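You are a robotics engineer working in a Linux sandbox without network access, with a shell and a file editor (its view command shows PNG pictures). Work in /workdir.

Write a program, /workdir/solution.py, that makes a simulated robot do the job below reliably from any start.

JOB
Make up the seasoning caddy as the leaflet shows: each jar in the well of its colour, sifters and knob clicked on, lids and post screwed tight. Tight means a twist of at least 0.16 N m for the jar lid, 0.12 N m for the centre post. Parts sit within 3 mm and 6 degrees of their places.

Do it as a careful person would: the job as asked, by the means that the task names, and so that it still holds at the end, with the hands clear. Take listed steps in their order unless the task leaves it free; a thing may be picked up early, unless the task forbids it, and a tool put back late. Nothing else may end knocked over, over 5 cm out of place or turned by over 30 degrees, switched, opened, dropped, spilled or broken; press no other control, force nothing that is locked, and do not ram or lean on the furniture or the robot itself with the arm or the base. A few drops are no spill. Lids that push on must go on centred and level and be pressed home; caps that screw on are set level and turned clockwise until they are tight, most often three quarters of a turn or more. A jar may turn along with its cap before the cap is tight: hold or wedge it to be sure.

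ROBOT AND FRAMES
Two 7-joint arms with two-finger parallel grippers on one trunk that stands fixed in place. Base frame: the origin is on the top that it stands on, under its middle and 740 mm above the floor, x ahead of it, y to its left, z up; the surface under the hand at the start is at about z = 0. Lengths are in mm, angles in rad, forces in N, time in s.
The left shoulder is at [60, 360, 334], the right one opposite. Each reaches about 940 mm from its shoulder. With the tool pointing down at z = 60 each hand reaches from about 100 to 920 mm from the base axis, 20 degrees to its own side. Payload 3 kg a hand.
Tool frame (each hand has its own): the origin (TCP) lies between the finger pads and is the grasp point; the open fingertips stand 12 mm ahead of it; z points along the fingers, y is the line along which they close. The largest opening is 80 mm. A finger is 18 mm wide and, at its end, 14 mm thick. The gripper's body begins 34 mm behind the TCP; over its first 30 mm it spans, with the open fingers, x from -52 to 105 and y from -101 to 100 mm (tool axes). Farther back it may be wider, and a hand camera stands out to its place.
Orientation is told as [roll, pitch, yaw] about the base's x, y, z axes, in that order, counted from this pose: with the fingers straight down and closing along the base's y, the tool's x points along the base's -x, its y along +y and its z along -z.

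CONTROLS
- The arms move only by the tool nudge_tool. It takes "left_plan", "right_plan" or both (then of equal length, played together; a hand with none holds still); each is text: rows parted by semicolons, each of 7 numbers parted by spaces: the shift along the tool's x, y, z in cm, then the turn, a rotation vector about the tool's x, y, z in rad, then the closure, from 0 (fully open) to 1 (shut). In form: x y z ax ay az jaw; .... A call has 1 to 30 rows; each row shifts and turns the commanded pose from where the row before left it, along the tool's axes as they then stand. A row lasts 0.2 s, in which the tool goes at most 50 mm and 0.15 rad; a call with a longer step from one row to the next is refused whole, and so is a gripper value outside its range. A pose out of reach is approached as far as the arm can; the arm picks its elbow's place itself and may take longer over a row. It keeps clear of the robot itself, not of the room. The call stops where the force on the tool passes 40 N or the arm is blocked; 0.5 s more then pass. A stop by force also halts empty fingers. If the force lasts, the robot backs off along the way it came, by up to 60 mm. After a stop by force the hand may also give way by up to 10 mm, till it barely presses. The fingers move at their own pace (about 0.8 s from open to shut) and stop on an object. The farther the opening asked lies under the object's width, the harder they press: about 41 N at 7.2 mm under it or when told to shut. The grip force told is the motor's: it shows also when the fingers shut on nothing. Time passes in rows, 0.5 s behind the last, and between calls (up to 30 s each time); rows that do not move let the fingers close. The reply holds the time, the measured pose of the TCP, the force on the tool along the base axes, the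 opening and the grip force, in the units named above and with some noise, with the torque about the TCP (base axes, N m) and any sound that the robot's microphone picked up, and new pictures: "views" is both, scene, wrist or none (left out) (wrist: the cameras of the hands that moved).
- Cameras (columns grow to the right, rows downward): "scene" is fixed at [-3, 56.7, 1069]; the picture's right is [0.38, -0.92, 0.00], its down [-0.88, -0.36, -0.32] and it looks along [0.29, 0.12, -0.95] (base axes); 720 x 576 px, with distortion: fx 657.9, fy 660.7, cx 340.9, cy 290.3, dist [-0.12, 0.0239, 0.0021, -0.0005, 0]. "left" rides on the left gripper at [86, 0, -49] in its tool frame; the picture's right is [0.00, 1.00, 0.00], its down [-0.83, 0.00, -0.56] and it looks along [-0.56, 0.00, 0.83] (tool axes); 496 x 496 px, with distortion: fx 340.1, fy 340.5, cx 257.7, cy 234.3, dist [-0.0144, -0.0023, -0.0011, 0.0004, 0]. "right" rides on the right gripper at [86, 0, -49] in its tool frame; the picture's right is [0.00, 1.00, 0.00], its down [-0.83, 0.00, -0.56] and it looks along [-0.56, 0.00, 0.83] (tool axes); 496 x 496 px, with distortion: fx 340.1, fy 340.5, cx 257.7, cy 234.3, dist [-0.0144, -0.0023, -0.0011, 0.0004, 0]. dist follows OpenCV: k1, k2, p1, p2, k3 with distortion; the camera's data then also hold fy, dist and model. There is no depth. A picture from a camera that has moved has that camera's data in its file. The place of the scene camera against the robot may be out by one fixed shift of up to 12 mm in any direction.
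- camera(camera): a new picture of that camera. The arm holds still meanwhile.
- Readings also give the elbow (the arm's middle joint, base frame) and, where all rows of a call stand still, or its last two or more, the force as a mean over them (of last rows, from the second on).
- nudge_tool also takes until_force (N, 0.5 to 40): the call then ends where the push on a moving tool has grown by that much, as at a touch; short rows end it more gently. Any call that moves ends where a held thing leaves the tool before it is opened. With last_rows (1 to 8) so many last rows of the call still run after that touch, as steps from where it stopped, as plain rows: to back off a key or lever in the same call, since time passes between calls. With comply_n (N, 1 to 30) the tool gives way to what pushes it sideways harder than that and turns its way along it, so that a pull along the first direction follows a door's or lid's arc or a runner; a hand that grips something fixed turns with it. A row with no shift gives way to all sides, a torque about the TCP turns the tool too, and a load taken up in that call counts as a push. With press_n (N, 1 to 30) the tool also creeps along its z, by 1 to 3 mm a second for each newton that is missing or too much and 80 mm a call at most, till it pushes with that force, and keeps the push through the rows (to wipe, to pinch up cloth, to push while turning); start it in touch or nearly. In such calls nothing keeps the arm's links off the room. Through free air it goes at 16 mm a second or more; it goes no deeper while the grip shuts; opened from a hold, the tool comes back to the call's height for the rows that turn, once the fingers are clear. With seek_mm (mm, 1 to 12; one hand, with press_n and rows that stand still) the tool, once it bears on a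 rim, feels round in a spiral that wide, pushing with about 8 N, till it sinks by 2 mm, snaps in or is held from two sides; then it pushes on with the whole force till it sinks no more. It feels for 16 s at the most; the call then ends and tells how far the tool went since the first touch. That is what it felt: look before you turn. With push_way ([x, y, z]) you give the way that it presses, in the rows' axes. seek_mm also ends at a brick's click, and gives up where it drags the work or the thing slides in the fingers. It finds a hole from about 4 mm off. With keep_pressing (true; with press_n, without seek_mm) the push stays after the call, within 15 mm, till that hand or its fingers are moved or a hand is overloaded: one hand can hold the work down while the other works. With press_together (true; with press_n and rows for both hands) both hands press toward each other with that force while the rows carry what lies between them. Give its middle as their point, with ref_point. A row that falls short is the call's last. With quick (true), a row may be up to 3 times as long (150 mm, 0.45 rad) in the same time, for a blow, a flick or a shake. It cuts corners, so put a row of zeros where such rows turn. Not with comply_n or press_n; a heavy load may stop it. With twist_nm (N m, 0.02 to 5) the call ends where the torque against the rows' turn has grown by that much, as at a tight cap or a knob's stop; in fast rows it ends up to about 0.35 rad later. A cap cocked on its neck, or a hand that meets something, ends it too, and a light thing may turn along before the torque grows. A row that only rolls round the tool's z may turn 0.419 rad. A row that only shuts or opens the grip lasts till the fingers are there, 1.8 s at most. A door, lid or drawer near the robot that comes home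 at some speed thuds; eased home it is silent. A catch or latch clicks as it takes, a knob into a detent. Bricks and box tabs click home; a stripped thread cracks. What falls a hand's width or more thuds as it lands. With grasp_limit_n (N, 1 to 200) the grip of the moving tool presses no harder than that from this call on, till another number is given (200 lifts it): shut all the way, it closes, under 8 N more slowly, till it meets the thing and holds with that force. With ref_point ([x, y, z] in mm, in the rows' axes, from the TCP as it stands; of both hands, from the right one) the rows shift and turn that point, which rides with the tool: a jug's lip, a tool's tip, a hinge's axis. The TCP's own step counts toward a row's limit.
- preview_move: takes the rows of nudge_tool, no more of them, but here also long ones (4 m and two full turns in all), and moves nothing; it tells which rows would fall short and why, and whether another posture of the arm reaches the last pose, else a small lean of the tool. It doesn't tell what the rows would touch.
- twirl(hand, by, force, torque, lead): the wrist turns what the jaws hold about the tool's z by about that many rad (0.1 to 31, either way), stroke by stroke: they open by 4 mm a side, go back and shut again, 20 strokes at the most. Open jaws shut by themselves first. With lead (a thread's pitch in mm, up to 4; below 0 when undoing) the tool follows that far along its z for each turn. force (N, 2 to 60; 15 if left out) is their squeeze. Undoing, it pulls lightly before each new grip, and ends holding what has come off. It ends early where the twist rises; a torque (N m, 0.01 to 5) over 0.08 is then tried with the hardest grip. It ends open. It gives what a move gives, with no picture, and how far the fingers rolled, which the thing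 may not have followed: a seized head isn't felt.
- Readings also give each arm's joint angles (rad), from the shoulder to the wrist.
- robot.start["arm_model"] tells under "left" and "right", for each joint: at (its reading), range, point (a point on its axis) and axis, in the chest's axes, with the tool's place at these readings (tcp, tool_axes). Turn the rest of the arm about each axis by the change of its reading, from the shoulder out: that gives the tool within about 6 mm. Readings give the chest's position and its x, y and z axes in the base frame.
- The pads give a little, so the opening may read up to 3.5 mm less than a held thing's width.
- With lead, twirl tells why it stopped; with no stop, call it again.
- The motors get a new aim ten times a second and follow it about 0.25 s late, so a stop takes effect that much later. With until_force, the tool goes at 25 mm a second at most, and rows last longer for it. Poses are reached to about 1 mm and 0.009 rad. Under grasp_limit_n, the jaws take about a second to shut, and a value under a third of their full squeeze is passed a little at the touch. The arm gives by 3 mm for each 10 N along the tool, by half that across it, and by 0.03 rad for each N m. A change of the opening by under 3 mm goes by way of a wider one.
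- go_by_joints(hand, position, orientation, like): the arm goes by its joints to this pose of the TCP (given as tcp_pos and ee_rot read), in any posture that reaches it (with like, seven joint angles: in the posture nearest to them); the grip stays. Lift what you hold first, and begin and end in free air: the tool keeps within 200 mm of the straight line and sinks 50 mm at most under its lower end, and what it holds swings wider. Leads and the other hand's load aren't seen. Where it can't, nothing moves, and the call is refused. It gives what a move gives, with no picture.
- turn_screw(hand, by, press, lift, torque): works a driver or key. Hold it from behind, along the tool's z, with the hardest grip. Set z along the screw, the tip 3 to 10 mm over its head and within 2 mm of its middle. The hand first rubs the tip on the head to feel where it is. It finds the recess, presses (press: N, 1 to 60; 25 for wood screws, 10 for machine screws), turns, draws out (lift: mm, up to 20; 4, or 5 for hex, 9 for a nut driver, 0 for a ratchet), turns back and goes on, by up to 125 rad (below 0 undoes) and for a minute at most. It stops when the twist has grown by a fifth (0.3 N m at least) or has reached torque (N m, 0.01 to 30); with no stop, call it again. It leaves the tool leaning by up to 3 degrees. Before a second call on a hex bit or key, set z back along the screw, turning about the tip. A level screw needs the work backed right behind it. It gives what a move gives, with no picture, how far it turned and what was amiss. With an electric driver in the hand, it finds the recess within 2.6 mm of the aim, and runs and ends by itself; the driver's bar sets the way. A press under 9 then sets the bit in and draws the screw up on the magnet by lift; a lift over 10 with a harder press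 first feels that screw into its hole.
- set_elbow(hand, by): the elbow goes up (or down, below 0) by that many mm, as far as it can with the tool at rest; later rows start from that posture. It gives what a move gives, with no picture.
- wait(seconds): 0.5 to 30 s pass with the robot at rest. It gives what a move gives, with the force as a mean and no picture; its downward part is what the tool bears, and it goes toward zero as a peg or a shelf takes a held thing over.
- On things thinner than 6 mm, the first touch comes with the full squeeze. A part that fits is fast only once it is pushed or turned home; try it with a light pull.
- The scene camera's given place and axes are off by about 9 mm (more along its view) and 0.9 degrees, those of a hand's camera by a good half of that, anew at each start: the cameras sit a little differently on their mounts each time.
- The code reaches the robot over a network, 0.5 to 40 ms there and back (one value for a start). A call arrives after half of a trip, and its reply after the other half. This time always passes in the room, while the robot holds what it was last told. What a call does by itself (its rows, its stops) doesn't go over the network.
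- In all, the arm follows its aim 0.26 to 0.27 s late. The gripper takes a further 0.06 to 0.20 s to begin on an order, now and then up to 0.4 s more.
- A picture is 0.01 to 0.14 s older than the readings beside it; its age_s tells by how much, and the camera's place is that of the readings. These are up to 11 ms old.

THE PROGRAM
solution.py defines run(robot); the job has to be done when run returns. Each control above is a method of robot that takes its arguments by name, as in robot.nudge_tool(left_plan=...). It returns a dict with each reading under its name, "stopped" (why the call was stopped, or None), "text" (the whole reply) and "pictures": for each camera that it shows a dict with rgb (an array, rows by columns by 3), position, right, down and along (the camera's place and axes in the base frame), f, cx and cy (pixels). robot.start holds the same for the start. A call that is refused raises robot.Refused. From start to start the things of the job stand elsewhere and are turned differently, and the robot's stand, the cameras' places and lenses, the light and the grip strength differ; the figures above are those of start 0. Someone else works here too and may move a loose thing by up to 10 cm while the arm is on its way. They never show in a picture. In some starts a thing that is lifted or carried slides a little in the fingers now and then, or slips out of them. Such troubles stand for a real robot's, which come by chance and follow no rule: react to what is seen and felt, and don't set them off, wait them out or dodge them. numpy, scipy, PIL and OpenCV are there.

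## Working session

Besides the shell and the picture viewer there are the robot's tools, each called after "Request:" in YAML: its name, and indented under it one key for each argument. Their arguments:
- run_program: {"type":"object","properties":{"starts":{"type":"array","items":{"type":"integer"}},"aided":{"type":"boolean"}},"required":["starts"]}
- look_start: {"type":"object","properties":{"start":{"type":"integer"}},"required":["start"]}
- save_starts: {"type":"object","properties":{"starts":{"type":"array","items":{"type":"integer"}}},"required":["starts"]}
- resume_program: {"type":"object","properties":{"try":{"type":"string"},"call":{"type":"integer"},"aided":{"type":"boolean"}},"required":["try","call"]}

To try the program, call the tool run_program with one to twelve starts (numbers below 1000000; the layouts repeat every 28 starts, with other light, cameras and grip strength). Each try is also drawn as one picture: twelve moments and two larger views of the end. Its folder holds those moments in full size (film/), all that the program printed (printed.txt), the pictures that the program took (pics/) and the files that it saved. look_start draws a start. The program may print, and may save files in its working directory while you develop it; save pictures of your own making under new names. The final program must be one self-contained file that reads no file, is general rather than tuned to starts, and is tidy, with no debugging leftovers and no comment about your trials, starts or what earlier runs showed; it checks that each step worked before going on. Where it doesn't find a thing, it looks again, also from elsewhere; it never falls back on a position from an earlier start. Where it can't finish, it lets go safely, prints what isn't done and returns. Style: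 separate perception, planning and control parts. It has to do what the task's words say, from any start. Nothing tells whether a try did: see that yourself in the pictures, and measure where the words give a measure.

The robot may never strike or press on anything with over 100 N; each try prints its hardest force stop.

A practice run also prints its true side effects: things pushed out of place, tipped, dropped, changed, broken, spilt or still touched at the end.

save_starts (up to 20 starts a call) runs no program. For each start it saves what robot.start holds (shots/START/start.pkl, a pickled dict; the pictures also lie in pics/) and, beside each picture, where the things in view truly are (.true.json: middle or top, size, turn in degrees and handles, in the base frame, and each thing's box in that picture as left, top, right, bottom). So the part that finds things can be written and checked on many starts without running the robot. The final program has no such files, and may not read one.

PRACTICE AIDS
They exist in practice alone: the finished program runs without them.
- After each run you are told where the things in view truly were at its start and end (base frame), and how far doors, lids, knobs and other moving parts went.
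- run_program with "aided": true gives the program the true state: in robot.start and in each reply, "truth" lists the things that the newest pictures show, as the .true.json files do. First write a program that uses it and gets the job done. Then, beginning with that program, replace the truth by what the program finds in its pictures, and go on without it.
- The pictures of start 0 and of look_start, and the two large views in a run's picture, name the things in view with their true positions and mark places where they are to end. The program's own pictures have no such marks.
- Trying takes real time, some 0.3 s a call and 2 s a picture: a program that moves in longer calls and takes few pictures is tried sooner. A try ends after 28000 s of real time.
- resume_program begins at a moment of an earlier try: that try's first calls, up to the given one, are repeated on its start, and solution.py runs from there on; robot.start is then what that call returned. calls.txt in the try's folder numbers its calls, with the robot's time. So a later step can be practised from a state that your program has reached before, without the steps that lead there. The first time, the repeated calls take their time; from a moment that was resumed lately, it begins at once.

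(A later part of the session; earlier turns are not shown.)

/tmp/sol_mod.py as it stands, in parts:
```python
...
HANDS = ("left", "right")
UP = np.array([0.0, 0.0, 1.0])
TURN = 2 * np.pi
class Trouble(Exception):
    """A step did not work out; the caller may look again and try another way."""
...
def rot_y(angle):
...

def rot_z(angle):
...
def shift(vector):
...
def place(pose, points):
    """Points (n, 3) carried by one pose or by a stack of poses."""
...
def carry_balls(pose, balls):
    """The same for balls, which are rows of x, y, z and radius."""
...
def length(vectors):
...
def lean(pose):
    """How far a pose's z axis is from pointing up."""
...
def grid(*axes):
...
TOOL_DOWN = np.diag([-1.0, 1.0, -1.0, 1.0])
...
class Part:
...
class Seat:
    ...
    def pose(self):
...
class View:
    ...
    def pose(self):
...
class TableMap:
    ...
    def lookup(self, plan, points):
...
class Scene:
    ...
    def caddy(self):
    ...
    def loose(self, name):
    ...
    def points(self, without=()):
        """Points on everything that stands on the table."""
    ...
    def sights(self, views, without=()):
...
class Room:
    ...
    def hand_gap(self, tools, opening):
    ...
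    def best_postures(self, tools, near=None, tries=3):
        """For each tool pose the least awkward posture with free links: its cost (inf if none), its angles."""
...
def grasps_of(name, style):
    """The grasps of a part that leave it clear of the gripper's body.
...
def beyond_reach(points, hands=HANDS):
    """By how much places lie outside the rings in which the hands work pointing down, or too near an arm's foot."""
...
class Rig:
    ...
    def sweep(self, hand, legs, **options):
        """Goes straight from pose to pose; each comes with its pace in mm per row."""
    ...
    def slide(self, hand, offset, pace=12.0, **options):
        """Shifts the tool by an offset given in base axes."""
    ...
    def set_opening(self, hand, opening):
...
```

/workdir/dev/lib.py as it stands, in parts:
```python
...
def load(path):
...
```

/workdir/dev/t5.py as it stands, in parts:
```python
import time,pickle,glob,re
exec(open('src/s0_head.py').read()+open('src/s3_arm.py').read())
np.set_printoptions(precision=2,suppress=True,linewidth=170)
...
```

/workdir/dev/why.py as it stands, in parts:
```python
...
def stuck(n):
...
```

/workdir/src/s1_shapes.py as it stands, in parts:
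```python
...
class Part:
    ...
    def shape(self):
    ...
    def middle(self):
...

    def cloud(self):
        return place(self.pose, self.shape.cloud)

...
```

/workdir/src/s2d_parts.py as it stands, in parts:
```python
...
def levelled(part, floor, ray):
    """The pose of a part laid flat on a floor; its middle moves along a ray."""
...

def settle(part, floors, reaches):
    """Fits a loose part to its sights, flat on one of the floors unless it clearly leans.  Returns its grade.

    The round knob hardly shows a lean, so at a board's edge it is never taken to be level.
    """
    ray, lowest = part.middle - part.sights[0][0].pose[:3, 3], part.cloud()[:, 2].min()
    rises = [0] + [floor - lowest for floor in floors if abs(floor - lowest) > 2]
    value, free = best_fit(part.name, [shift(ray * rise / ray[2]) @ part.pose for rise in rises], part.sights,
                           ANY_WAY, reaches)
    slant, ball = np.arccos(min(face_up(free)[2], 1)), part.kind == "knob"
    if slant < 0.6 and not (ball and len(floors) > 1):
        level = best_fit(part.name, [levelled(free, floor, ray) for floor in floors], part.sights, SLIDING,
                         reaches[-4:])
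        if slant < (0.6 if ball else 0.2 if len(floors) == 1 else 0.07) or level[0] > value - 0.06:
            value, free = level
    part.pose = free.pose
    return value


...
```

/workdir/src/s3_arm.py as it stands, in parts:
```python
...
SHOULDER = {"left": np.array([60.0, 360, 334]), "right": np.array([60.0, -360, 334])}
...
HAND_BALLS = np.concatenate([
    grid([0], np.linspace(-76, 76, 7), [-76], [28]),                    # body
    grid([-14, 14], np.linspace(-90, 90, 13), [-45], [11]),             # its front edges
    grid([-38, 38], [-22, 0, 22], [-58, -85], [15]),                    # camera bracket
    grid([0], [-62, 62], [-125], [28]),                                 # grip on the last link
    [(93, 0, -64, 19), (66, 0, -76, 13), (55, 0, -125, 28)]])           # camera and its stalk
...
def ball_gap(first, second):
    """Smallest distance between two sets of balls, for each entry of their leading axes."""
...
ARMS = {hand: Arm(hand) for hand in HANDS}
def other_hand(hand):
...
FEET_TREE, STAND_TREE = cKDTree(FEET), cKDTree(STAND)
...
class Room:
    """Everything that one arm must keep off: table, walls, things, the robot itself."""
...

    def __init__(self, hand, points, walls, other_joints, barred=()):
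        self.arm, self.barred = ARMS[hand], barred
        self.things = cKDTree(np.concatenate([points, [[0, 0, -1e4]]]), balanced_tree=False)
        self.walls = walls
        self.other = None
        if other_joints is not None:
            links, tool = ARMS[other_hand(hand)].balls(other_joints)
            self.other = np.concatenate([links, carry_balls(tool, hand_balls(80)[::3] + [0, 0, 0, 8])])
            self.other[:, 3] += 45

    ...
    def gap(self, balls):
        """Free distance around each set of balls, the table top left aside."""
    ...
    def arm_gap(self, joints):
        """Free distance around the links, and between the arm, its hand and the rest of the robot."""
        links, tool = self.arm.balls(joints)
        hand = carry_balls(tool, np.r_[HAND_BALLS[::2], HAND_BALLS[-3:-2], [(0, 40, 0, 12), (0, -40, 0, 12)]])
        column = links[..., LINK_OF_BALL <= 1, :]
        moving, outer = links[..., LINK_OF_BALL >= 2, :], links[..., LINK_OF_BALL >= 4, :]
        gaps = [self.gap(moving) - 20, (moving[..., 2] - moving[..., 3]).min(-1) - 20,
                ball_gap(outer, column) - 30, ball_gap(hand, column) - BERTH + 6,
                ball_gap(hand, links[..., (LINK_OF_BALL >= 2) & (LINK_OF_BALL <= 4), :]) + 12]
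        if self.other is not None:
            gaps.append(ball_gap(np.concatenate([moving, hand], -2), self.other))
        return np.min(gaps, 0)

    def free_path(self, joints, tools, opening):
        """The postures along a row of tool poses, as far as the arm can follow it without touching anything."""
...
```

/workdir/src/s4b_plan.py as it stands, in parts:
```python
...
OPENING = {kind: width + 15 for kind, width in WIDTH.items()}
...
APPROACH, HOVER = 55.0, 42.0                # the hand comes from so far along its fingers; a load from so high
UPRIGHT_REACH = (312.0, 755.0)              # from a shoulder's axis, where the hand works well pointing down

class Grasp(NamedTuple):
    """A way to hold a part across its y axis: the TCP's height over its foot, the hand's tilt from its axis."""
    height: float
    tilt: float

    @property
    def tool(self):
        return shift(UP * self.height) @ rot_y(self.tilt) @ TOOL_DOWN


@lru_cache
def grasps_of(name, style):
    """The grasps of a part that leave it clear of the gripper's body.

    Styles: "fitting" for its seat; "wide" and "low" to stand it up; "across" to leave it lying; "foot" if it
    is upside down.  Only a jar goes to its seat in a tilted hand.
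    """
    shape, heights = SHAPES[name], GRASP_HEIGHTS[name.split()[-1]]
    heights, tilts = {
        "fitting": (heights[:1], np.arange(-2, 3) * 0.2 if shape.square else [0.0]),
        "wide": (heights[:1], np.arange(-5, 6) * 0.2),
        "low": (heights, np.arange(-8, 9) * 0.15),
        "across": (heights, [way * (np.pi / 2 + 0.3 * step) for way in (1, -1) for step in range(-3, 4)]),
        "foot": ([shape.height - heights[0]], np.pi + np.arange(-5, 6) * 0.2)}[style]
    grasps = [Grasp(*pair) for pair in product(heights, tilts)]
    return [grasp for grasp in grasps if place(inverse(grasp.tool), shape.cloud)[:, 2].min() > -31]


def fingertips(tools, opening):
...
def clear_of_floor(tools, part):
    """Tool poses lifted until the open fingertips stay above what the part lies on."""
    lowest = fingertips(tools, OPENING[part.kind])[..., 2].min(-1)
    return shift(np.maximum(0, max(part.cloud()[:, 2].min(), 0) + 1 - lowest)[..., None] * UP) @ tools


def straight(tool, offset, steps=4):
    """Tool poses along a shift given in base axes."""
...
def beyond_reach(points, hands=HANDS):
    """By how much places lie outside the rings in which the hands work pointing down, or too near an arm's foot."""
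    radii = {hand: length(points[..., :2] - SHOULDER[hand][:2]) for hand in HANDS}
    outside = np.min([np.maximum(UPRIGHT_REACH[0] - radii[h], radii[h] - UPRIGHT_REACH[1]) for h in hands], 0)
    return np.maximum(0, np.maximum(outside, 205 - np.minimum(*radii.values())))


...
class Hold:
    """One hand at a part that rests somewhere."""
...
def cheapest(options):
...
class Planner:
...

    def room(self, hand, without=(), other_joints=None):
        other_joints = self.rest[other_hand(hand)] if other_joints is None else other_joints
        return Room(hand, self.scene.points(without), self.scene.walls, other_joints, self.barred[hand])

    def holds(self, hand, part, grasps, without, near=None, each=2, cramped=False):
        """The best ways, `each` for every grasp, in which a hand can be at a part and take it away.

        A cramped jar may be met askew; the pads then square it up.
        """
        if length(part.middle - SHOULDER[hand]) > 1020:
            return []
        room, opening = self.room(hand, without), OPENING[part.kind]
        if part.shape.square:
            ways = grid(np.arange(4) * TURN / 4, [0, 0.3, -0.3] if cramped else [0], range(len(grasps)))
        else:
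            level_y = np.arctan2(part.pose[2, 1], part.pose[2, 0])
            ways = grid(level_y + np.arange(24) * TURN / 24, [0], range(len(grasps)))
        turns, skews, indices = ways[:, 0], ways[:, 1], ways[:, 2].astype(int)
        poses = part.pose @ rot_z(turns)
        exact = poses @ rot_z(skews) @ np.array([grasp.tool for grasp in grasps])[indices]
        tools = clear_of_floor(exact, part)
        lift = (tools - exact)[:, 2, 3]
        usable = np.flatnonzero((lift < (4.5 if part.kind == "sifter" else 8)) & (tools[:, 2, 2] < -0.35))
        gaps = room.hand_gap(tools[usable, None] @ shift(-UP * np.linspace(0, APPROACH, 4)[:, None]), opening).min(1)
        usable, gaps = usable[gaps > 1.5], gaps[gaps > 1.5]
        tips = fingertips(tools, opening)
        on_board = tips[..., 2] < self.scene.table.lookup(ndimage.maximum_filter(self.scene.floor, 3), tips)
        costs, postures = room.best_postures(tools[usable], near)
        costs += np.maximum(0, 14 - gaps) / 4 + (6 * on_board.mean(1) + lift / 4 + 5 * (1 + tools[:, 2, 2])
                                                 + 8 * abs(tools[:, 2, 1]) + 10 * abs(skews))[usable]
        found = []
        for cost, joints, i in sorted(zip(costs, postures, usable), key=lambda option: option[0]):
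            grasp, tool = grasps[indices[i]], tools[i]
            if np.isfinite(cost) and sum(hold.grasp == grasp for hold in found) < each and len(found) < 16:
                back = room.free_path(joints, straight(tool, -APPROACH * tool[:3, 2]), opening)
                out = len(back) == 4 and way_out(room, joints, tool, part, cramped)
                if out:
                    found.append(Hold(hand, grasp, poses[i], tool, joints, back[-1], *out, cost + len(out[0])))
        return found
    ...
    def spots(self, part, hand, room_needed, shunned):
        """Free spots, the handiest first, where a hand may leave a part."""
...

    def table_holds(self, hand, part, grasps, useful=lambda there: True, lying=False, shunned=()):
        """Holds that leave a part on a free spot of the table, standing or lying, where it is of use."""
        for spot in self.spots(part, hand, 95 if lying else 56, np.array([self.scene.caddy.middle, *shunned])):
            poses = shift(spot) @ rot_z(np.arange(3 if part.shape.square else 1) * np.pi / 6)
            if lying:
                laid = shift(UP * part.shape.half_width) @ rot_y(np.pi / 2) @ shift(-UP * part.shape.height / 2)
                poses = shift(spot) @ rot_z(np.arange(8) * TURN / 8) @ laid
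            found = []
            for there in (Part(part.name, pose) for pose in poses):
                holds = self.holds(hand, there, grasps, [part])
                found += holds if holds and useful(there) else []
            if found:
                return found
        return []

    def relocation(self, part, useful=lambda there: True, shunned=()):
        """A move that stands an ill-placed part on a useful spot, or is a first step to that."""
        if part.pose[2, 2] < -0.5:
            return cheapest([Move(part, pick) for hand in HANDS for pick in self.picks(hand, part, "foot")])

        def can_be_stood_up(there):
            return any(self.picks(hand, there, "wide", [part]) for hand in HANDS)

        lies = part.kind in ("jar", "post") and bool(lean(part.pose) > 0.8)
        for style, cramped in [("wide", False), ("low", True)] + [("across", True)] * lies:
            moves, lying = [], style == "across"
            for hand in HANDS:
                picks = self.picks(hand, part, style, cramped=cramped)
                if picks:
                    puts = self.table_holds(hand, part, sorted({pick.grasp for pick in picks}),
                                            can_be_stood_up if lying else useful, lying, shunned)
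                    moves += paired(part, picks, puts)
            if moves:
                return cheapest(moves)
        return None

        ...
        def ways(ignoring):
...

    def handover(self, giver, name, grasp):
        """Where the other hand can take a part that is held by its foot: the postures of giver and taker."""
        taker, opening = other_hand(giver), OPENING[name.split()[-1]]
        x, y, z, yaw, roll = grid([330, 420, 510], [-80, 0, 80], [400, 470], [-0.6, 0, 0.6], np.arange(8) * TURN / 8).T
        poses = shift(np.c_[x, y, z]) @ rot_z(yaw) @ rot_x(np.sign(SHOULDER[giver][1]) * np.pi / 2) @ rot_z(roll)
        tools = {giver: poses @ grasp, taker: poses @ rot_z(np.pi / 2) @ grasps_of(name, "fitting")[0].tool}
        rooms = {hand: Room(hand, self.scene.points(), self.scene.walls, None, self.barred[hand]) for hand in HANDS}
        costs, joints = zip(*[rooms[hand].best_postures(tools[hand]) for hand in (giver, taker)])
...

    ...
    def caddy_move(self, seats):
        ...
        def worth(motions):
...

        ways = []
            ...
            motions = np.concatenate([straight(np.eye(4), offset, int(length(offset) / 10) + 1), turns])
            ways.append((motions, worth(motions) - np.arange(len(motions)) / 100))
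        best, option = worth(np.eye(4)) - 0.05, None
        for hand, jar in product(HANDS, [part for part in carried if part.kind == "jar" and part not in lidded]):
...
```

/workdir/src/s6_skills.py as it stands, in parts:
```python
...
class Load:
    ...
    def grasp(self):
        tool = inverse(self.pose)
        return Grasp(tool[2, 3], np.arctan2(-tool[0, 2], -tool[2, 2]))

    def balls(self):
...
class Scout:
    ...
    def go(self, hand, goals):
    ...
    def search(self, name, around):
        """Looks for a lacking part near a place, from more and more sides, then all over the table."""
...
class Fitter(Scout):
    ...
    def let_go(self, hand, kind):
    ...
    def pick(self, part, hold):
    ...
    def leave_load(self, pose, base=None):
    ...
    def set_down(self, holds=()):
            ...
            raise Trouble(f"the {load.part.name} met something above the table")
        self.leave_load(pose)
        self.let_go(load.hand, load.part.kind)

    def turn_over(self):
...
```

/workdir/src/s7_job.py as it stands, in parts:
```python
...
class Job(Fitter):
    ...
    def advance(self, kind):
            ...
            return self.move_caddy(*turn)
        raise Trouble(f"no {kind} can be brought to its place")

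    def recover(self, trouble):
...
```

View /tmp/tops.png

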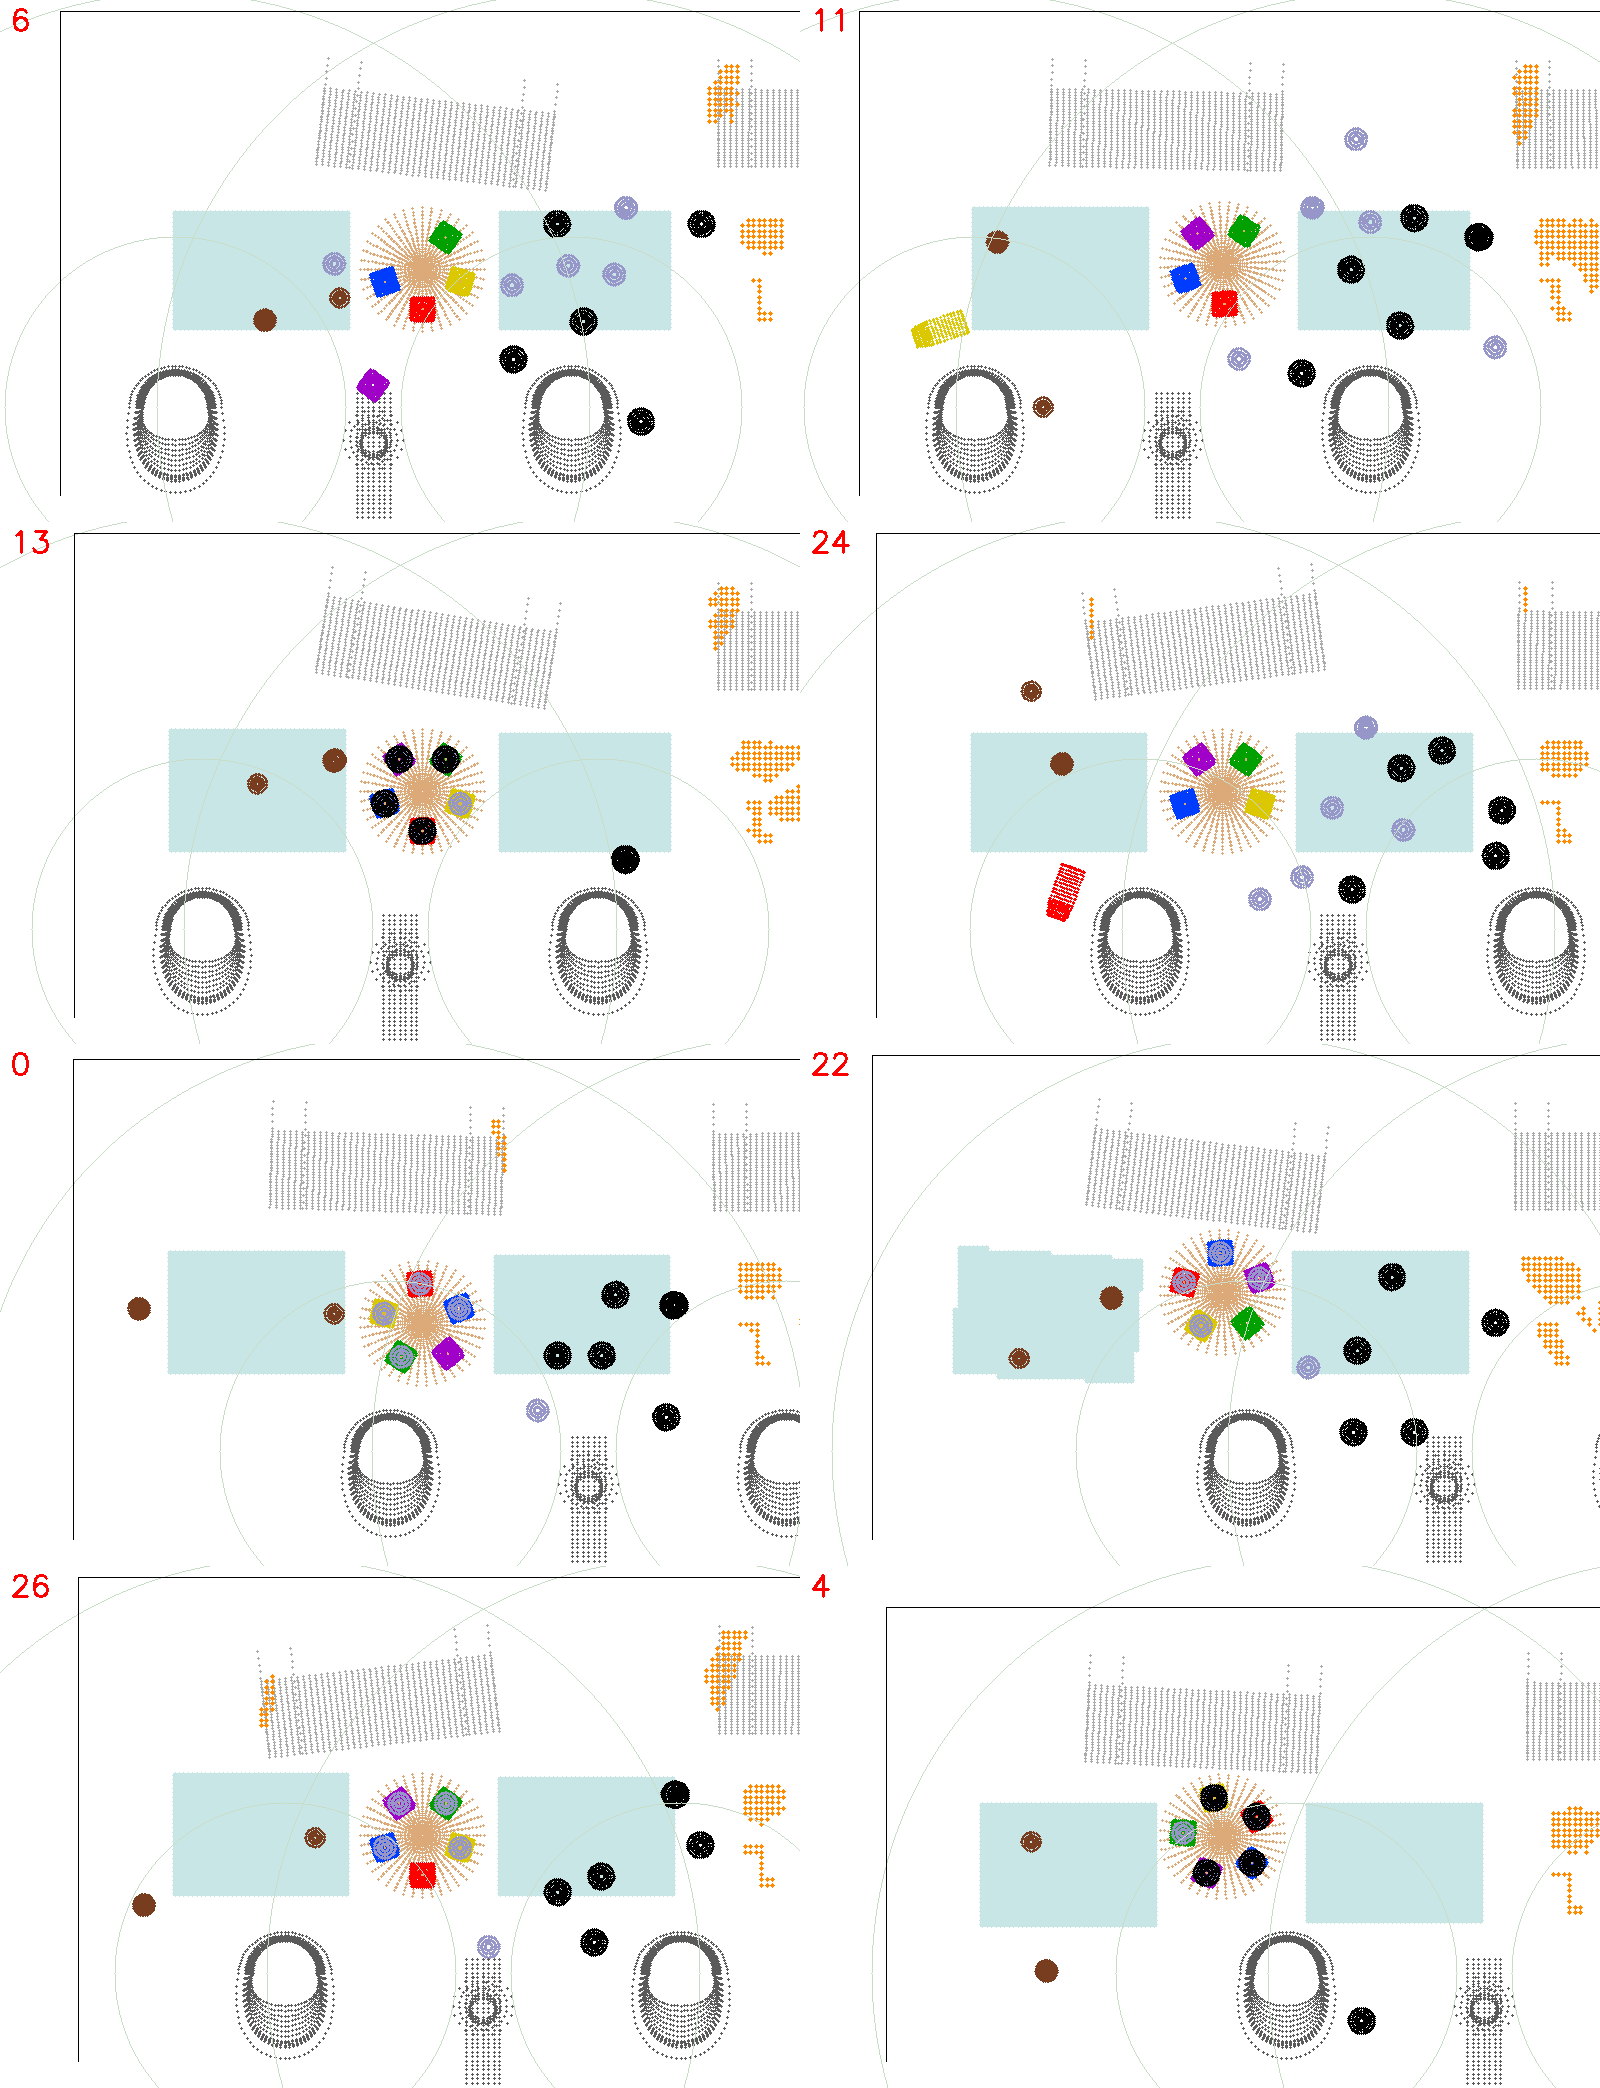

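```bash
cd /workdir; cat > dev/reach.py <<'EOF'
from dev.why import *
job=stuck(22);s=job.scene;s.leaflets=s.clutter=np.zeros((0,3));s.parts=[];s.walls=np.array([1200,1300,-1300.])
pl=job.planner;print(pl.rest)
ys=np.arange(700,-1,-20)
for x in np.arange(460,160,-20):
    row=''
    for y in ys:
        p=Part('lid',shift([x,y,88]));c=[]
        for h in HANDS:
            room=pl.room(h);tools=p.pose@rot_z(np.arange(24)*TURN/24)@grasps_of('lid','fitting')[0].tool
            ok=(room.hand_gap(tools,61)>1.5)&np.isfinite(room.best_postures(tools)[0])&np.isfinite(room.best_postures(shift(55*UP)@tools)[0]);c.append(ok.sum()>=5)
        m=[beyond_reach(p.middle,[h])==0 for h in HANDS]
        row+=' .lrB'[1+c[0]+2*c[1]]+' <>='[int(m[0])+2*int(m[1])]+' '
    print(x,row)
print('   ',''.join(f'{y//10:<3}' for y in ys))
EOF
export OMP_NUM_THREADS=1 OPENBLAS_NUM_THREADS=1; python -m dev.reach
```

```text
{'left': array([-1.4 , -0.69,  0.  ,  2.35,  0.  ,  1.48, -0.  ]), 'right': array([-1.4 , -0.69,  0.  ,  2.35,  0.  ,  1.48, -0.  ])}
460 l< l< l< l< l< l< l< l< l< l< l< l< l< l< l< l< l< l< B< B< B< B= B= B= B= B= B= B= B= B= B= B= B= B= B= B= 
440 l< l< l< l< l< l< l< l< l< l< l< l< l< l< l< l< l< l< B< B< B< B= B= B= B= B= B= B= B= B= B= B= B= B= B= B= 
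420 l< l< l< l< l< l< l< l< l< l< l< l< l< l< l< l< l< B< B< B< B= B= B= B= B= B= B= B= B= B= B= B= B= B= B= B= 
400 l< l< l< l< l< l< l< l< l< l< l< l< l< l< l< l< l< B< B< B< B= B= B= B= B= B= B= B= B= B= B= B= B= B= B= B= 
380 l< l< l< l< l< l< l< l< l< l< l< l< l< l< l< l< l< B< B< B= B= B= B= B= B= B= B= B= B= B= B= B= B= B= B= B= 
360 l< l< l< l< l< l< l< l< l< l< l< l< l< l  l  l  l  l  l  B> B> B> B= B= B= B= B= B= B= B= B= B= B= B= B= B= 
340 l< l< l< l< l< l< l< l< l< l< l< l  l  l  l  l  l  .  .> l> B> B> B> B> B= B= B= B= B= B= B= B= B= B= B= B= 
320 l< l< l< l< l< l< l< l< l< l  l  l  .  .  .  .  .  .  .> .> r> r> r> B> B> B> B= B= B= B= B= B= B= B= B= B= 
300 l< l< l< l< l< l< l< l< l  l  .  .  .  .  .  .  .  .  .> .> .> r> r> r> r> B> B> B= B= B= B= B= B= B= B= B= 
280 l< l< l< l< l< l< l  l  l  .  .  .  .  .  .  .  .  .> .> .> .> .> r> r> r> r> B> B> B> B= B= B= B= B= B= B= 
260 l< l< l< l< l< l< l  l  .  .  .  .  .  .  .  .  .  .  .  .  .> .> r> r> r> r> r> B> B> B= B= B= B= B= B= B= 
240 l< l< l< l< l< l  l  .  .  .  .  .  .  .  .  .  .  .  .  .  .  .  .> r> r> r> r> r> B> B> B= B= B= B= B= B= 
220 l< l< l< l< l  l  .  .  .  .  .  .  .  .  .  .  .  .  .  .  .  .  .  .  r> r> r> r> r> B> B> B= B= B= B= B= 
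200 l< l< l< l< l  .  .  .  .  .  .  .  .  .  .  .  .  .  .  .  .  .  .  .  .  r> r> r> r> r> B> B= B= B= B= B= 
180 l< l< l< l  l  .  .  .  .  .  .  .  .  .  .  .  .  .  .  .  .  .  .  .  .  .  r> r> r> r> B> B> B= B= B= B= 
    70 68 66 64 62 60 58 56 54 52 50 48 46 44 42 40 38 36 34 32 30 28 26 24 22 20 18 16 14 12 10 8  6  4  2  0  
```

```bash
cd /workdir; cat > dev/e1.py <<'EOF'
from dev.ed import sub
P='s4b_plan.py'
sub(P,'''    """A way to hold a part across its y axis: the TCP's height over its foot, the hand's tilt from its axis."""
    height: float
    tilt: float

    @property
    def tool(self):
        return shift(UP * self.height) @ rot_y(self.tilt) @ TOOL_DOWN
''','''    """A way to hold a part across its y axis: the TCP's z in its frame, the hand's tilt, the TCP's x."""
    height: float
    tilt: float
    aside: float = 0.0

    @property
    def tool(self):
        return shift([self.aside, 0, self.height]) @ rot_y(self.tilt) @ TOOL_DOWN
''')
sub(P,'''    Styles: "fitting" for its seat; "wide" and "low" to stand it up; "across" to leave it lying; "foot" if it
    is upside down.  Only a jar goes to its seat in a tilted hand.
''','''    Styles: "fitting" for its seat; "wide" and "low" to stand it up; "across" to leave it lying; "foot" if it
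    is upside down.  Only a jar goes to its seat in a tilted hand.  Low grasps may be off the middle.
''')
sub(P,'''    grasps = [Grasp(*pair) for pair in product(heights, tilts)]
''','''    asides = np.array([0, 1, -1] if style == "low" else [0]) * (12.0 if shape.square else 6.0)
    grasps = [Grasp(*way) for way in product(heights, tilts, asides)]
''')
sub(P,'''    """By how much places lie outside the rings in which the hands work pointing down, or too near an arm's foot."""
    radii = {hand: length(points[..., :2] - SHOULDER[hand][:2]) for hand in HANDS}
    outside = np.min([np.maximum(UPRIGHT_REACH[0] - radii[h], radii[h] - UPRIGHT_REACH[1]) for h in hands], 0)
    return np.maximum(0, np.maximum(outside, 205 - np.minimum(*radii.values())))
''','''    """By how much places lie outside the rings in which the hands work pointing down, or in the other arm's lee."""
    beyond = []
    for hand in hands:
        reach, other = (place[..., :2] - SHOULDER[hand][:2] for place in (points, SHOULDER[other_hand(hand)]))
        radius = length(reach)
        passing = length(reach * np.clip(reach @ other / radius ** 2, 0, 1)[..., None] - other)
        beyond.append(np.max([UPRIGHT_REACH[0] - radius, radius - UPRIGHT_REACH[1], 275 - passing], 0))
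    return np.maximum(0, np.min(beyond, 0))
'''.replace('(place[..., :2] - SHOULDER[hand][:2] for place in','(spot[..., :2] - SHOULDER[hand][:2] for spot in'))
sub(P,'''    def room(self, hand, without=(), other_joints=None):
        other_joints = self.rest[other_hand(hand)] if other_joints is None else other_joints
        return Room(hand, self.scene.points(without), self.scene.walls, other_joints, self.barred[hand])
''','''    def room(self, hand, without=(), other_joints=None, cramped=False):
        other_joints = self.rest[other_hand(hand)] if other_joints is None else other_joints
        return Room(hand, self.scene.points(without), self.scene.walls, other_joints, self.barred[hand], cramped)
''')
sub(P,'''        room, opening = self.room(hand, without), OPENING[part.kind]
        if part.shape.square:''','''        room, opening = self.room(hand, without, cramped=cramped), OPENING[part.kind]
        if part.shape.square:''')
sub(P,'''        costs += np.maximum(0, 14 - gaps) / 4 + (6 * on_board.mean(1) + lift / 4 + 5 * (1 + tools[:, 2, 2])
                                                 + 8 * abs(tools[:, 2, 1]) + 10 * abs(skews))[usable]
''','''        unsure = 6 * on_board.mean(1) + lift / 4 + 10 * abs(skews) + 3 * (np.array(grasps)[indices, 2] != 0)
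        costs += np.maximum(0, 14 - gaps) / 4 + (unsure + 5 * (1 + tools[:, 2, 2]) + 8 * abs(tools[:, 2, 1]))[usable]
''')
sub(P,'''    def table_holds(self, hand, part, grasps, useful=lambda there: True, lying=False, shunned=()):
        """Holds that leave a part on a free spot of the table, standing or lying, where it is of use."""
        for spot in self.spots(part, hand, 95 if lying else 56, np.array([self.scene.caddy.middle, *shunned])):
            poses = shift(spot) @ rot_z(np.arange(3 if part.shape.square else 1) * np.pi / 6)
            if lying:
                laid = shift(UP * part.shape.half_width) @ rot_y(np.pi / 2) @ shift(-UP * part.shape.height / 2)
                poses = shift(spot) @ rot_z(np.arange(8) * TURN / 8) @ laid
            found = []
            for there in (Part(part.name, pose) for pose in poses):
                holds = self.holds(hand, there, grasps, [part])
                found += holds if holds and useful(there) else []
            if found:
                return found
        return []
''','''    def table_holds(self, hand, part, grasps, useful=lambda there: True, upright=True, shunned=()):
        """Holds that leave a part on a free spot of the table where it is of use; upright, or leaning as it does."""
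        poses = rot_z(np.arange(3 if part.shape.square else 1) * np.pi / 6)
        if not upright:
            poses = rot_z(np.arange(8) * TURN / 8) @ shift(-np.r_[part.middle[:2], part.floor]) @ part.pose
        room_needed = 95 if part.lies and not upright else 56
        for spot in self.spots(part, hand, room_needed, np.array([self.scene.caddy.middle, *shunned])):
            found = []
            for there in (Part(part.name, pose) for pose in shift(spot) @ poses):
                holds = self.holds(hand, there, grasps, [part])
                found += holds if holds and useful(Part(part.name, at_rest(there))) else []
            if found:
                return found
        return []
''')
sub(P,'''        lies = part.kind in ("jar", "post") and bool(lean(part.pose) > 0.8)
        for style, cramped in [("wide", False), ("low", True)] + [("across", True)] * lies:
            moves, lying = [], style == "across"
            for hand in HANDS:
                picks = self.picks(hand, part, style, cramped=cramped)
                if picks:
                    puts = self.table_holds(hand, part, sorted({pick.grasp for pick in picks}),
                                            can_be_stood_up if lying else useful, lying, shunned)
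''','''        as_it_is = [] if part.stands else [("across" if part.lies else "low", False)]
        for style, upright in [("wide", True), ("low", True)] + as_it_is:
            moves = []
            for hand in HANDS:
                picks = self.picks(hand, part, style, cramped=style != "wide")
                if picks:
                    puts = self.table_holds(hand, part, sorted({pick.grasp for pick in picks}),
                                            can_be_stood_up if style == "across" else useful, upright, shunned)
''')
sub(P,'''    return shift(np.maximum(0, max(part.cloud()[:, 2].min(), 0) + 1 - lowest)[..., None] * UP) @ tools
''','''    return shift(np.maximum(0, max(part.floor, 0) + 1 - lowest)[..., None] * UP) @ tools
''')
sub(P,'''    def handover(self, giver''','''    def shove(self, part):
        """A way to push a part that no hand can grip away from the robot's stand, with the shut fingers."""
        scene, cloud, holds = self.scene, part.cloud(), []
        yaw, tilt = grid(np.arange(16) * TURN / 16, [0, 0.3, 0.6, 0.9]).T
        turns = rot_z(yaw) @ rot_y(tilt) @ TOOL_DOWN
        turns = shift(-fingertips(turns, 0).mean(1) * [1, 1, 0] - fingertips(turns, 0).min(1) * UP) @ turns
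        for hand in HANDS:
            room, beside = (self.room(hand, without, cramped=True) for without in ([part], ()))
            for way in place(rot_z(np.arange(16) * TURN / 16), np.array([[1, 0, 0]]))[:, 0]:
                motions = np.concatenate([[np.eye(4)], straight(np.eye(4), SHOVE * way, 8)])
                floors = scene.table.lookup(scene.floor, place(motions, cloud)).max(1)
                gaps, ends = room.gap(carry_balls(motions, part.balls())), part.middle + [[0], [SHOVE]] * way
                gain = np.diff(STAND_TREE.query(ends)[0])[0]
                if gain < 20 or ends[1, 0] < 40 or floors.max() > floors[0] or gaps.min() < min(gaps[0] - 3, 0):
                    continue
                start = part.middle + way * (((cloud - part.middle) @ way).min() - 26)
                under = scene.table.lookup(scene.floor, start[:2] + grid([-20, 0, 20], [-20, 0, 20])).max()
                tools = shift(np.r_[start[:2], max(under, part.floor) + 3]) @ turns
                body = ball_gap(carry_balls(tools, HAND_BALLS), part.balls())
                usable = np.flatnonzero((beside.hand_gap(tools, 0) > 1.5) & (body > 20))
                costs, postures = beside.best_postures(tools[usable], self.joints_of(hand))
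                costs += 3 * tilt[usable] - gain / 20
                for i in np.argsort(costs)[:min(np.isfinite(costs).sum(), 4)]:
                    tool, joints = tools[usable[i]], postures[i]
                    back = straight(np.eye(4), -APPROACH * tool[:3, 2])
                    before = beside.free_path(joints, back @ tool, 0)
                    after = room.free_path(joints, np.concatenate([motions[1:], back @ motions[-1]]) @ tool, 0)
                    if len(before) == 4 and len(after) == 12:
                        holds.append(Hold(hand, None, part.pose, tool, joints, before[-1], [SHOVE * way], after[-1],
                                          costs[i]))
        return cheapest(holds)

    def handover(self, giver''')
sub(P,'''UPRIGHT_REACH =''','''SHOVE = 110.0                               # how far the fingers go when they push a part out of a corner
UPRIGHT_REACH =''')
sub(P,'''            ways.append((motions, worth(motions) - np.arange(len(motions)) / 100))
''','''            idle = length(place(motions, places) - places).max(1) < 30
            ways.append((motions, np.where(idle, -np.inf, worth(motions) - np.arange(len(motions)) / 100)))
''')
A='s3_arm.py'
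sub(A,'''other_joints, barred=()):
        self.arm, self.barred = ARMS[hand], barred
''','''other_joints, barred=(), cramped=False):
        self.arm, self.barred, self.link_berth = ARMS[hand], barred, 8 if cramped else 20
''')
sub(A,'''[self.gap(moving) - 20, ''','''[self.gap(moving) - self.link_berth, ''')
sub('s1_shapes.py','''    def cloud(self):
''','''    @property
    def lies(self):
        """Whether it is a long part on its side."""
        return self.kind in ("jar", "post") and lean(self.pose) > 0.8

    @property
    def floor(self):
        return self.cloud()[:, 2].min()

    def cloud(self):
''')
sub('s2d_parts.py','''def settle(part''','''def at_rest(part):
    """The pose in which a part ends that is let go on a level floor."""
    return part.pose if part.lies else levelled(part, part.floor, UP)


def settle(part''')
sub('s2d_parts.py','''    ray, lowest = part.middle - part.sights[0][0].pose[:3, 3], part.cloud()[:, 2].min()
    rises = [0] + [floor - lowest for floor in floors if abs(floor - lowest) > 2]
''','''    ray = part.middle - part.sights[0][0].pose[:3, 3]
    rises = [0] + [floor - part.floor for floor in floors if abs(floor - part.floor) > 2]
''')
S='s6_skills.py'
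sub(S,'''np.arctan2(-tool[0, 2], -tool[2, 2]))''','''np.arctan2(-tool[0, 2], -tool[2, 2]), tool[0, 3])''')
sub(S,'''        self.leave_load(pose)
        self.let_go(load.hand, load.part.kind)
''','''        self.leave_load(at_rest(Part(load.part.name, pose)))
        self.let_go(load.hand, load.part.kind)

    def shove(self, part, hold):
        """Pushes a part over the table with the shut fingers; returns about where it has gone."""
        hand, rig = hold.hand, self.rig
        rig.set_opening(hand, 0)
        self.go(hand, [hold.approach])
        if not rig.sweep(hand, [(hold.tool, 4)], until_force=5):
            rig.slide(hand, hold.exit[0], 5, until_force=10)
        spot = part.middle + (rig.tool(hand) - hold.tool)[:3, 3]
        rig.slide(hand, -APPROACH * hold.tool[:3, 2])
        self.scene.parts.remove(part)
        return spot
''')
J='s7_job.py'
sub(J,'''        raise Trouble(f"no {kind} can be brought to its place")
''','''        for part in (part for seat in in_reach for part in scene.loose(seat.name)):
            if hold := planner.shove(part):
                return self.search(part.name, self.shove(part, hold))
        raise Trouble(f"no {kind} can be brought to its place")
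''')
EOF
python -m dev.e1; python - <<'EOF'
s=open('/workdir/dev/dry.py').read()
s=s.replace("    job.carry_out,job.move_caddy=carry,caddy","""    sh=job.shove
    def shove(p,h):
        R.kind=p.kind;out.append(f"SHOVE {p.name} {h.hand[0]}{np.degrees(np.arccos(min(1,-h.tool[2,2]))):.0f} {h.exit[0].round()}");spot=sh(p,h);p.pose=shift(h.exit[0]*.88)@p.pose;job.scene.parts.append(p);job.search=lambda *a:None;return spot
    job.carry_out,job.move_caddy,job.shove=carry,caddy,shove""")
open('/workdir/dev/dry.py','w').write(s)
EOF
export OMP_NUM_THREADS=1 OPENBLAS_NUM_THREADS=1; python -m dev.why 6 11 13 24 > /tmp/wA.txt 2>&1 & python -m dev.why 0 22 26 4 > /tmp/wB.txt 2>&1; wait; cat /tmp/wA.txt /tmp/wB.txt | sed 's/np.float64//g' | cut -c1-260
```

```text
Still running in the background as job /tmp/bash_jobs.1000/0b2b40394000 (pid 5898).
```

```bash
cat /tmp/wA.txt /tmp/wB.txt | sed 's/np.float64//g' | cut -c1-420
```

```text
Setback: no lid can be brought to its place
the lid step was given up
== 6 purple:l26>26(table)[14] green:r34>34(table)[6] blue:r0>0(table)[5] blue:l33>57(table)[9] sifter:r23>23(table)[4] sifter:l11>11(table)[4] sifter:l23>23(table)[5] sifter:r11>0(table)[4] lid:l46>46(table)[8] lid:l17>17(table)[7] | sim 742 calls 370 cpu 204
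Not fitted: 1 x post, 1 x knob, 1 x lid
lid wide [  33. -486.   10.] lean 0.0 axis [ 0. -0.  1.] radii [847, 129]
   left n 264 down 264 gap 0 maxgap(ik) -52.2 ik 45 0 free 0 0 holds []
   right n 264 down 264 gap 0 maxgap(ik) -11.5 ik 55 0 free 44 0 holds []
lid low [  33. -486.   10.] lean 0.0 axis [ 0. -0.  1.] radii [847, 129]
   left n 1224 down 1224 gap 0 maxgap(ik) -47.7 ik 213 0 free 0 0 holds []
   right n 1224 down 1224 gap 0 maxgap(ik) -5.7 ik 357 0 free 198 0 holds []
SEAT lid fitting [238. -89.  99.] lean 0.0 axis [0. 0. 1.] radii [483, 324]
   left n 24 down 24 gap 24 maxgap(ik) 36.6 ik 24 24 free 24 24 holds [0.0, 0.0]
   right n 24 down 24 gap 24 maxgap(ik) 36.6 ik 24 24 free 24 24 holds [0.0, 0.0]
Setback: no jar can be brought to its place
the jar step was given up
== 11 red:l26>26(table)[8] | sim 119 calls 63 cpu 54
Not fitted: 1 x yellow jar, 1 x post, 1 x knob, 5 x lid, 5 x sifter
yellow jar wide [200. 423.  22.] lean 90.0 axis [-0.31  0.95 -0.  ] radii [154, 796]
   left n 44 down 8 gap 0 maxgap(ik) -51.0 ik 6 0 free 0 0 holds []
   right n 44 down 8 gap 0 maxgap(ik) None ik 0 0 free 0 0 holds []
yellow jar low [200. 423.  22.] lean 90.0 axis [-0.31  0.95 -0.  ] radii [154, 796]
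   left n 516 down 90 gap 0 maxgap(ik) -30.5 ik 42 0 free 0 0 holds []
   right n 516 down 90 gap 0 maxgap(ik) None ik 0 0 free 0 0 holds []
yellow jar across [200. 423.  22.] lean 90.0 axis [-0.31  0.95 -0.  ] radii [154, 796]
   left n 192 down 48 gap 0 maxgap(ik) -41.3 ik 8 0 free 0 0 holds []
   right n 192 down 48 gap 0 maxgap(ik) -27.0 ik 16 0 free 0 0 holds []
SEAT yellow jar fitting [ 301. -160.   57.] lean 0.0 axis [0. 0. 1.] radii [573, 313]
   left n 20 down 20 gap 18 maxgap(ik) 25.6 ik 20 18 free 20 18 holds [(0.0), (0.0), (0.2), (0.2), (-0.2), (-0.2), (0.4), (-0.4), (0.4), (-0.4)]
   right n 20 down 20 gap 18 maxgap(ik) 25.6 ik 16 14 free 16 14 holds [(0.0), (0.0), (-0.2), (0.2), (0.4), (-0.4)]
== 13 red:r9>9(table)[5] green:r26>43(table)[10] blue:l44>46(table)[6] sifter:r11>11(table)[3] sifter:r23>23(table)[5] lid:l23>23(table)[7] lid:r48>48(table)[10] knob:l6>11(table)[4] | sim 924 calls 438 cpu 218
The caddy is made up.
Setback: no jar can be brought to its place
the jar step was given up
== 24 yellow:l27>34(table)[6] | sim 126 calls 68 cpu 33
Not fitted: 1 x red jar, 1 x post, 1 x knob, 5 x lid, 5 x sifter
red jar wide [126. 497.  22.] lean 90.0 axis [-0.94  0.33  0.  ] radii [152, 860]
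   left n 44 down 8 gap 0 maxgap(ik) -44.0 ik 4 0 free 4 0 holds []
   right n 44 down 8 gap 0 maxgap(ik) None ik 0 0 free 0 0 holds []
red jar low [126. 497.  22.] lean 90.0 axis [-0.94  0.33  0.  ] radii [152, 860]
   left n 516 down 90 gap 0 maxgap(ik) -26.5 ik 34 0 free 30 0 holds []
   right n 516 down 90 gap 0 maxgap(ik) None ik 0 0 free 0 0 holds []
red jar across [126. 497.  22.] lean 90.0 axis [-0.94  0.33  0.  ] radii [152, 860]
   left n 192 down 48 gap 0 maxgap(ik) -32.3 ik 4 0 free 4 0 holds []
   right n 192 down 48 gap 0 maxgap(ik) -46.4 ik 2 0 free 0 0 holds []
SEAT red jar fitting [238. 210.  57.] lean 0.0 axis [0. 0. 1.] radii [232, 597]
   left n 20 down 20 gap 18 maxgap(ik) 3.4 ik 4 2 free 4 2 holds []
   right n 20 down 20 gap 18 maxgap(ik) 25.6 ik 20 18 free 14 12 holds [(0.0), (0.0), (-0.2), (0.2), (-0.2), (0.2), (-0.4), (0.4)]
== 0 green:l0>0(table)[5] green:l44>46(table)[6] CADDY l 41mm 69deg red:l44>46(table)[8] CADDY r 8mm -115deg CADDY l 18mm -57deg lid:l14>0(table)[4] post:l23>23(table)[4] knob:l0>(hand)[2] | sim 919 calls 440 cpu 168
The caddy is made up.
== 22 CADDY l 74mm 69deg CADDY l 0mm -115deg sifter:r11>11(table)[4] CADDY l 0mm -143deg lid:r0>0(table)[4] lid:l11>11(table)[3] lid:l46>46(table)[9] | sim 865 calls 415 cpu 149
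The caddy is made up.
== 26 red:l21>69(table)[9] sifter:l23>23(table)[5] sifter:l26>26(table)[14] lid:r4>11(table)[4] lid:l11>11(table)[3] lid:l23>23(table)[4] knob:l23>23(table)[4] | sim 911 calls 427 cpu 219
The caddy is made up.
Setback: no lid can be brought to its place
the lid step was given up
== 4 CADDY l 51mm 143deg sifter:l46>46(table)[10] CADDY l 0mm 143deg sifter:r11>11(table)[5] sifter:l6>11(table)[4] CADDY l 0mm -143deg lid:r23>23(table)[6] lid:l11>11(table)[3] CADDY l 0mm -29deg | sim 725 calls 359 cpu 157
Not fitted: 1 x post, 1 x knob, 1 x lid
lid wide [-27. 223.  10.] lean 0.0 axis [0. 0. 1.] radii [162, 590]
   left n 264 down 264 gap 3 maxgap(ik) 3.8 ik 75 1 free 49 0 holds []
      best arm gap -16.0 {'things': 4, 'table': 62, 'outcol': 52, 'handcol': 67, 'handarm': 29, 'other': 284} [ 0.11  1.67  1.09  2.72 -1.36  1.88  1.1 ]
   right n 264 down 264 gap 3 maxgap(ik) 5.1 ik 215 1 free 13 0 holds []
      best arm gap -23.0 {'things': -2, 'table': 92, 'outcol': 186, 'handcol': 425, 'handarm': 57, 'other': 42} [ 1.58  0.67  0.04  2.06 -1.39  0.15  1.68]
lid low [-27. 223.  10.] lean 0.0 axis [0. 0. 1.] radii [162, 590]
   left n 1224 down 1224 gap 11 maxgap(ik) 9.5 ik 442 7 free 200 0 holds []
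      best arm gap -13.0 {'things': 7, 'table': 67, 'outcol': 89, 'handcol': 62, 'handarm': 69, 'other': 198} [1.86 0.29 0.15 2.89 0.11 0.71 0.06]
   right n 1224 down 1224 gap 11 maxgap(ik) 10.6 ik 935 4 free 61 0 holds []
      best arm gap 11.0 {'things': 31, 'table': 96, 'outcol': 186, 'handcol': 432, 'handarm': 45, 'other': 43} [ 2.7   1.   -0.83  2.06  1.24  0.42 -0.  ]
SEAT lid fitting [322. 547.  99.] lean 0.0 axis [0. 0. 1.] radii [322, 944]
   left n 24 down 24 gap 24 maxgap(ik) 36.6 ik 24 24 free 24 24 holds [0.0, 0.0]
   right n 24 down 24 gap 24 maxgap(ik) None ik 0 0 free 0 0 holds []
```

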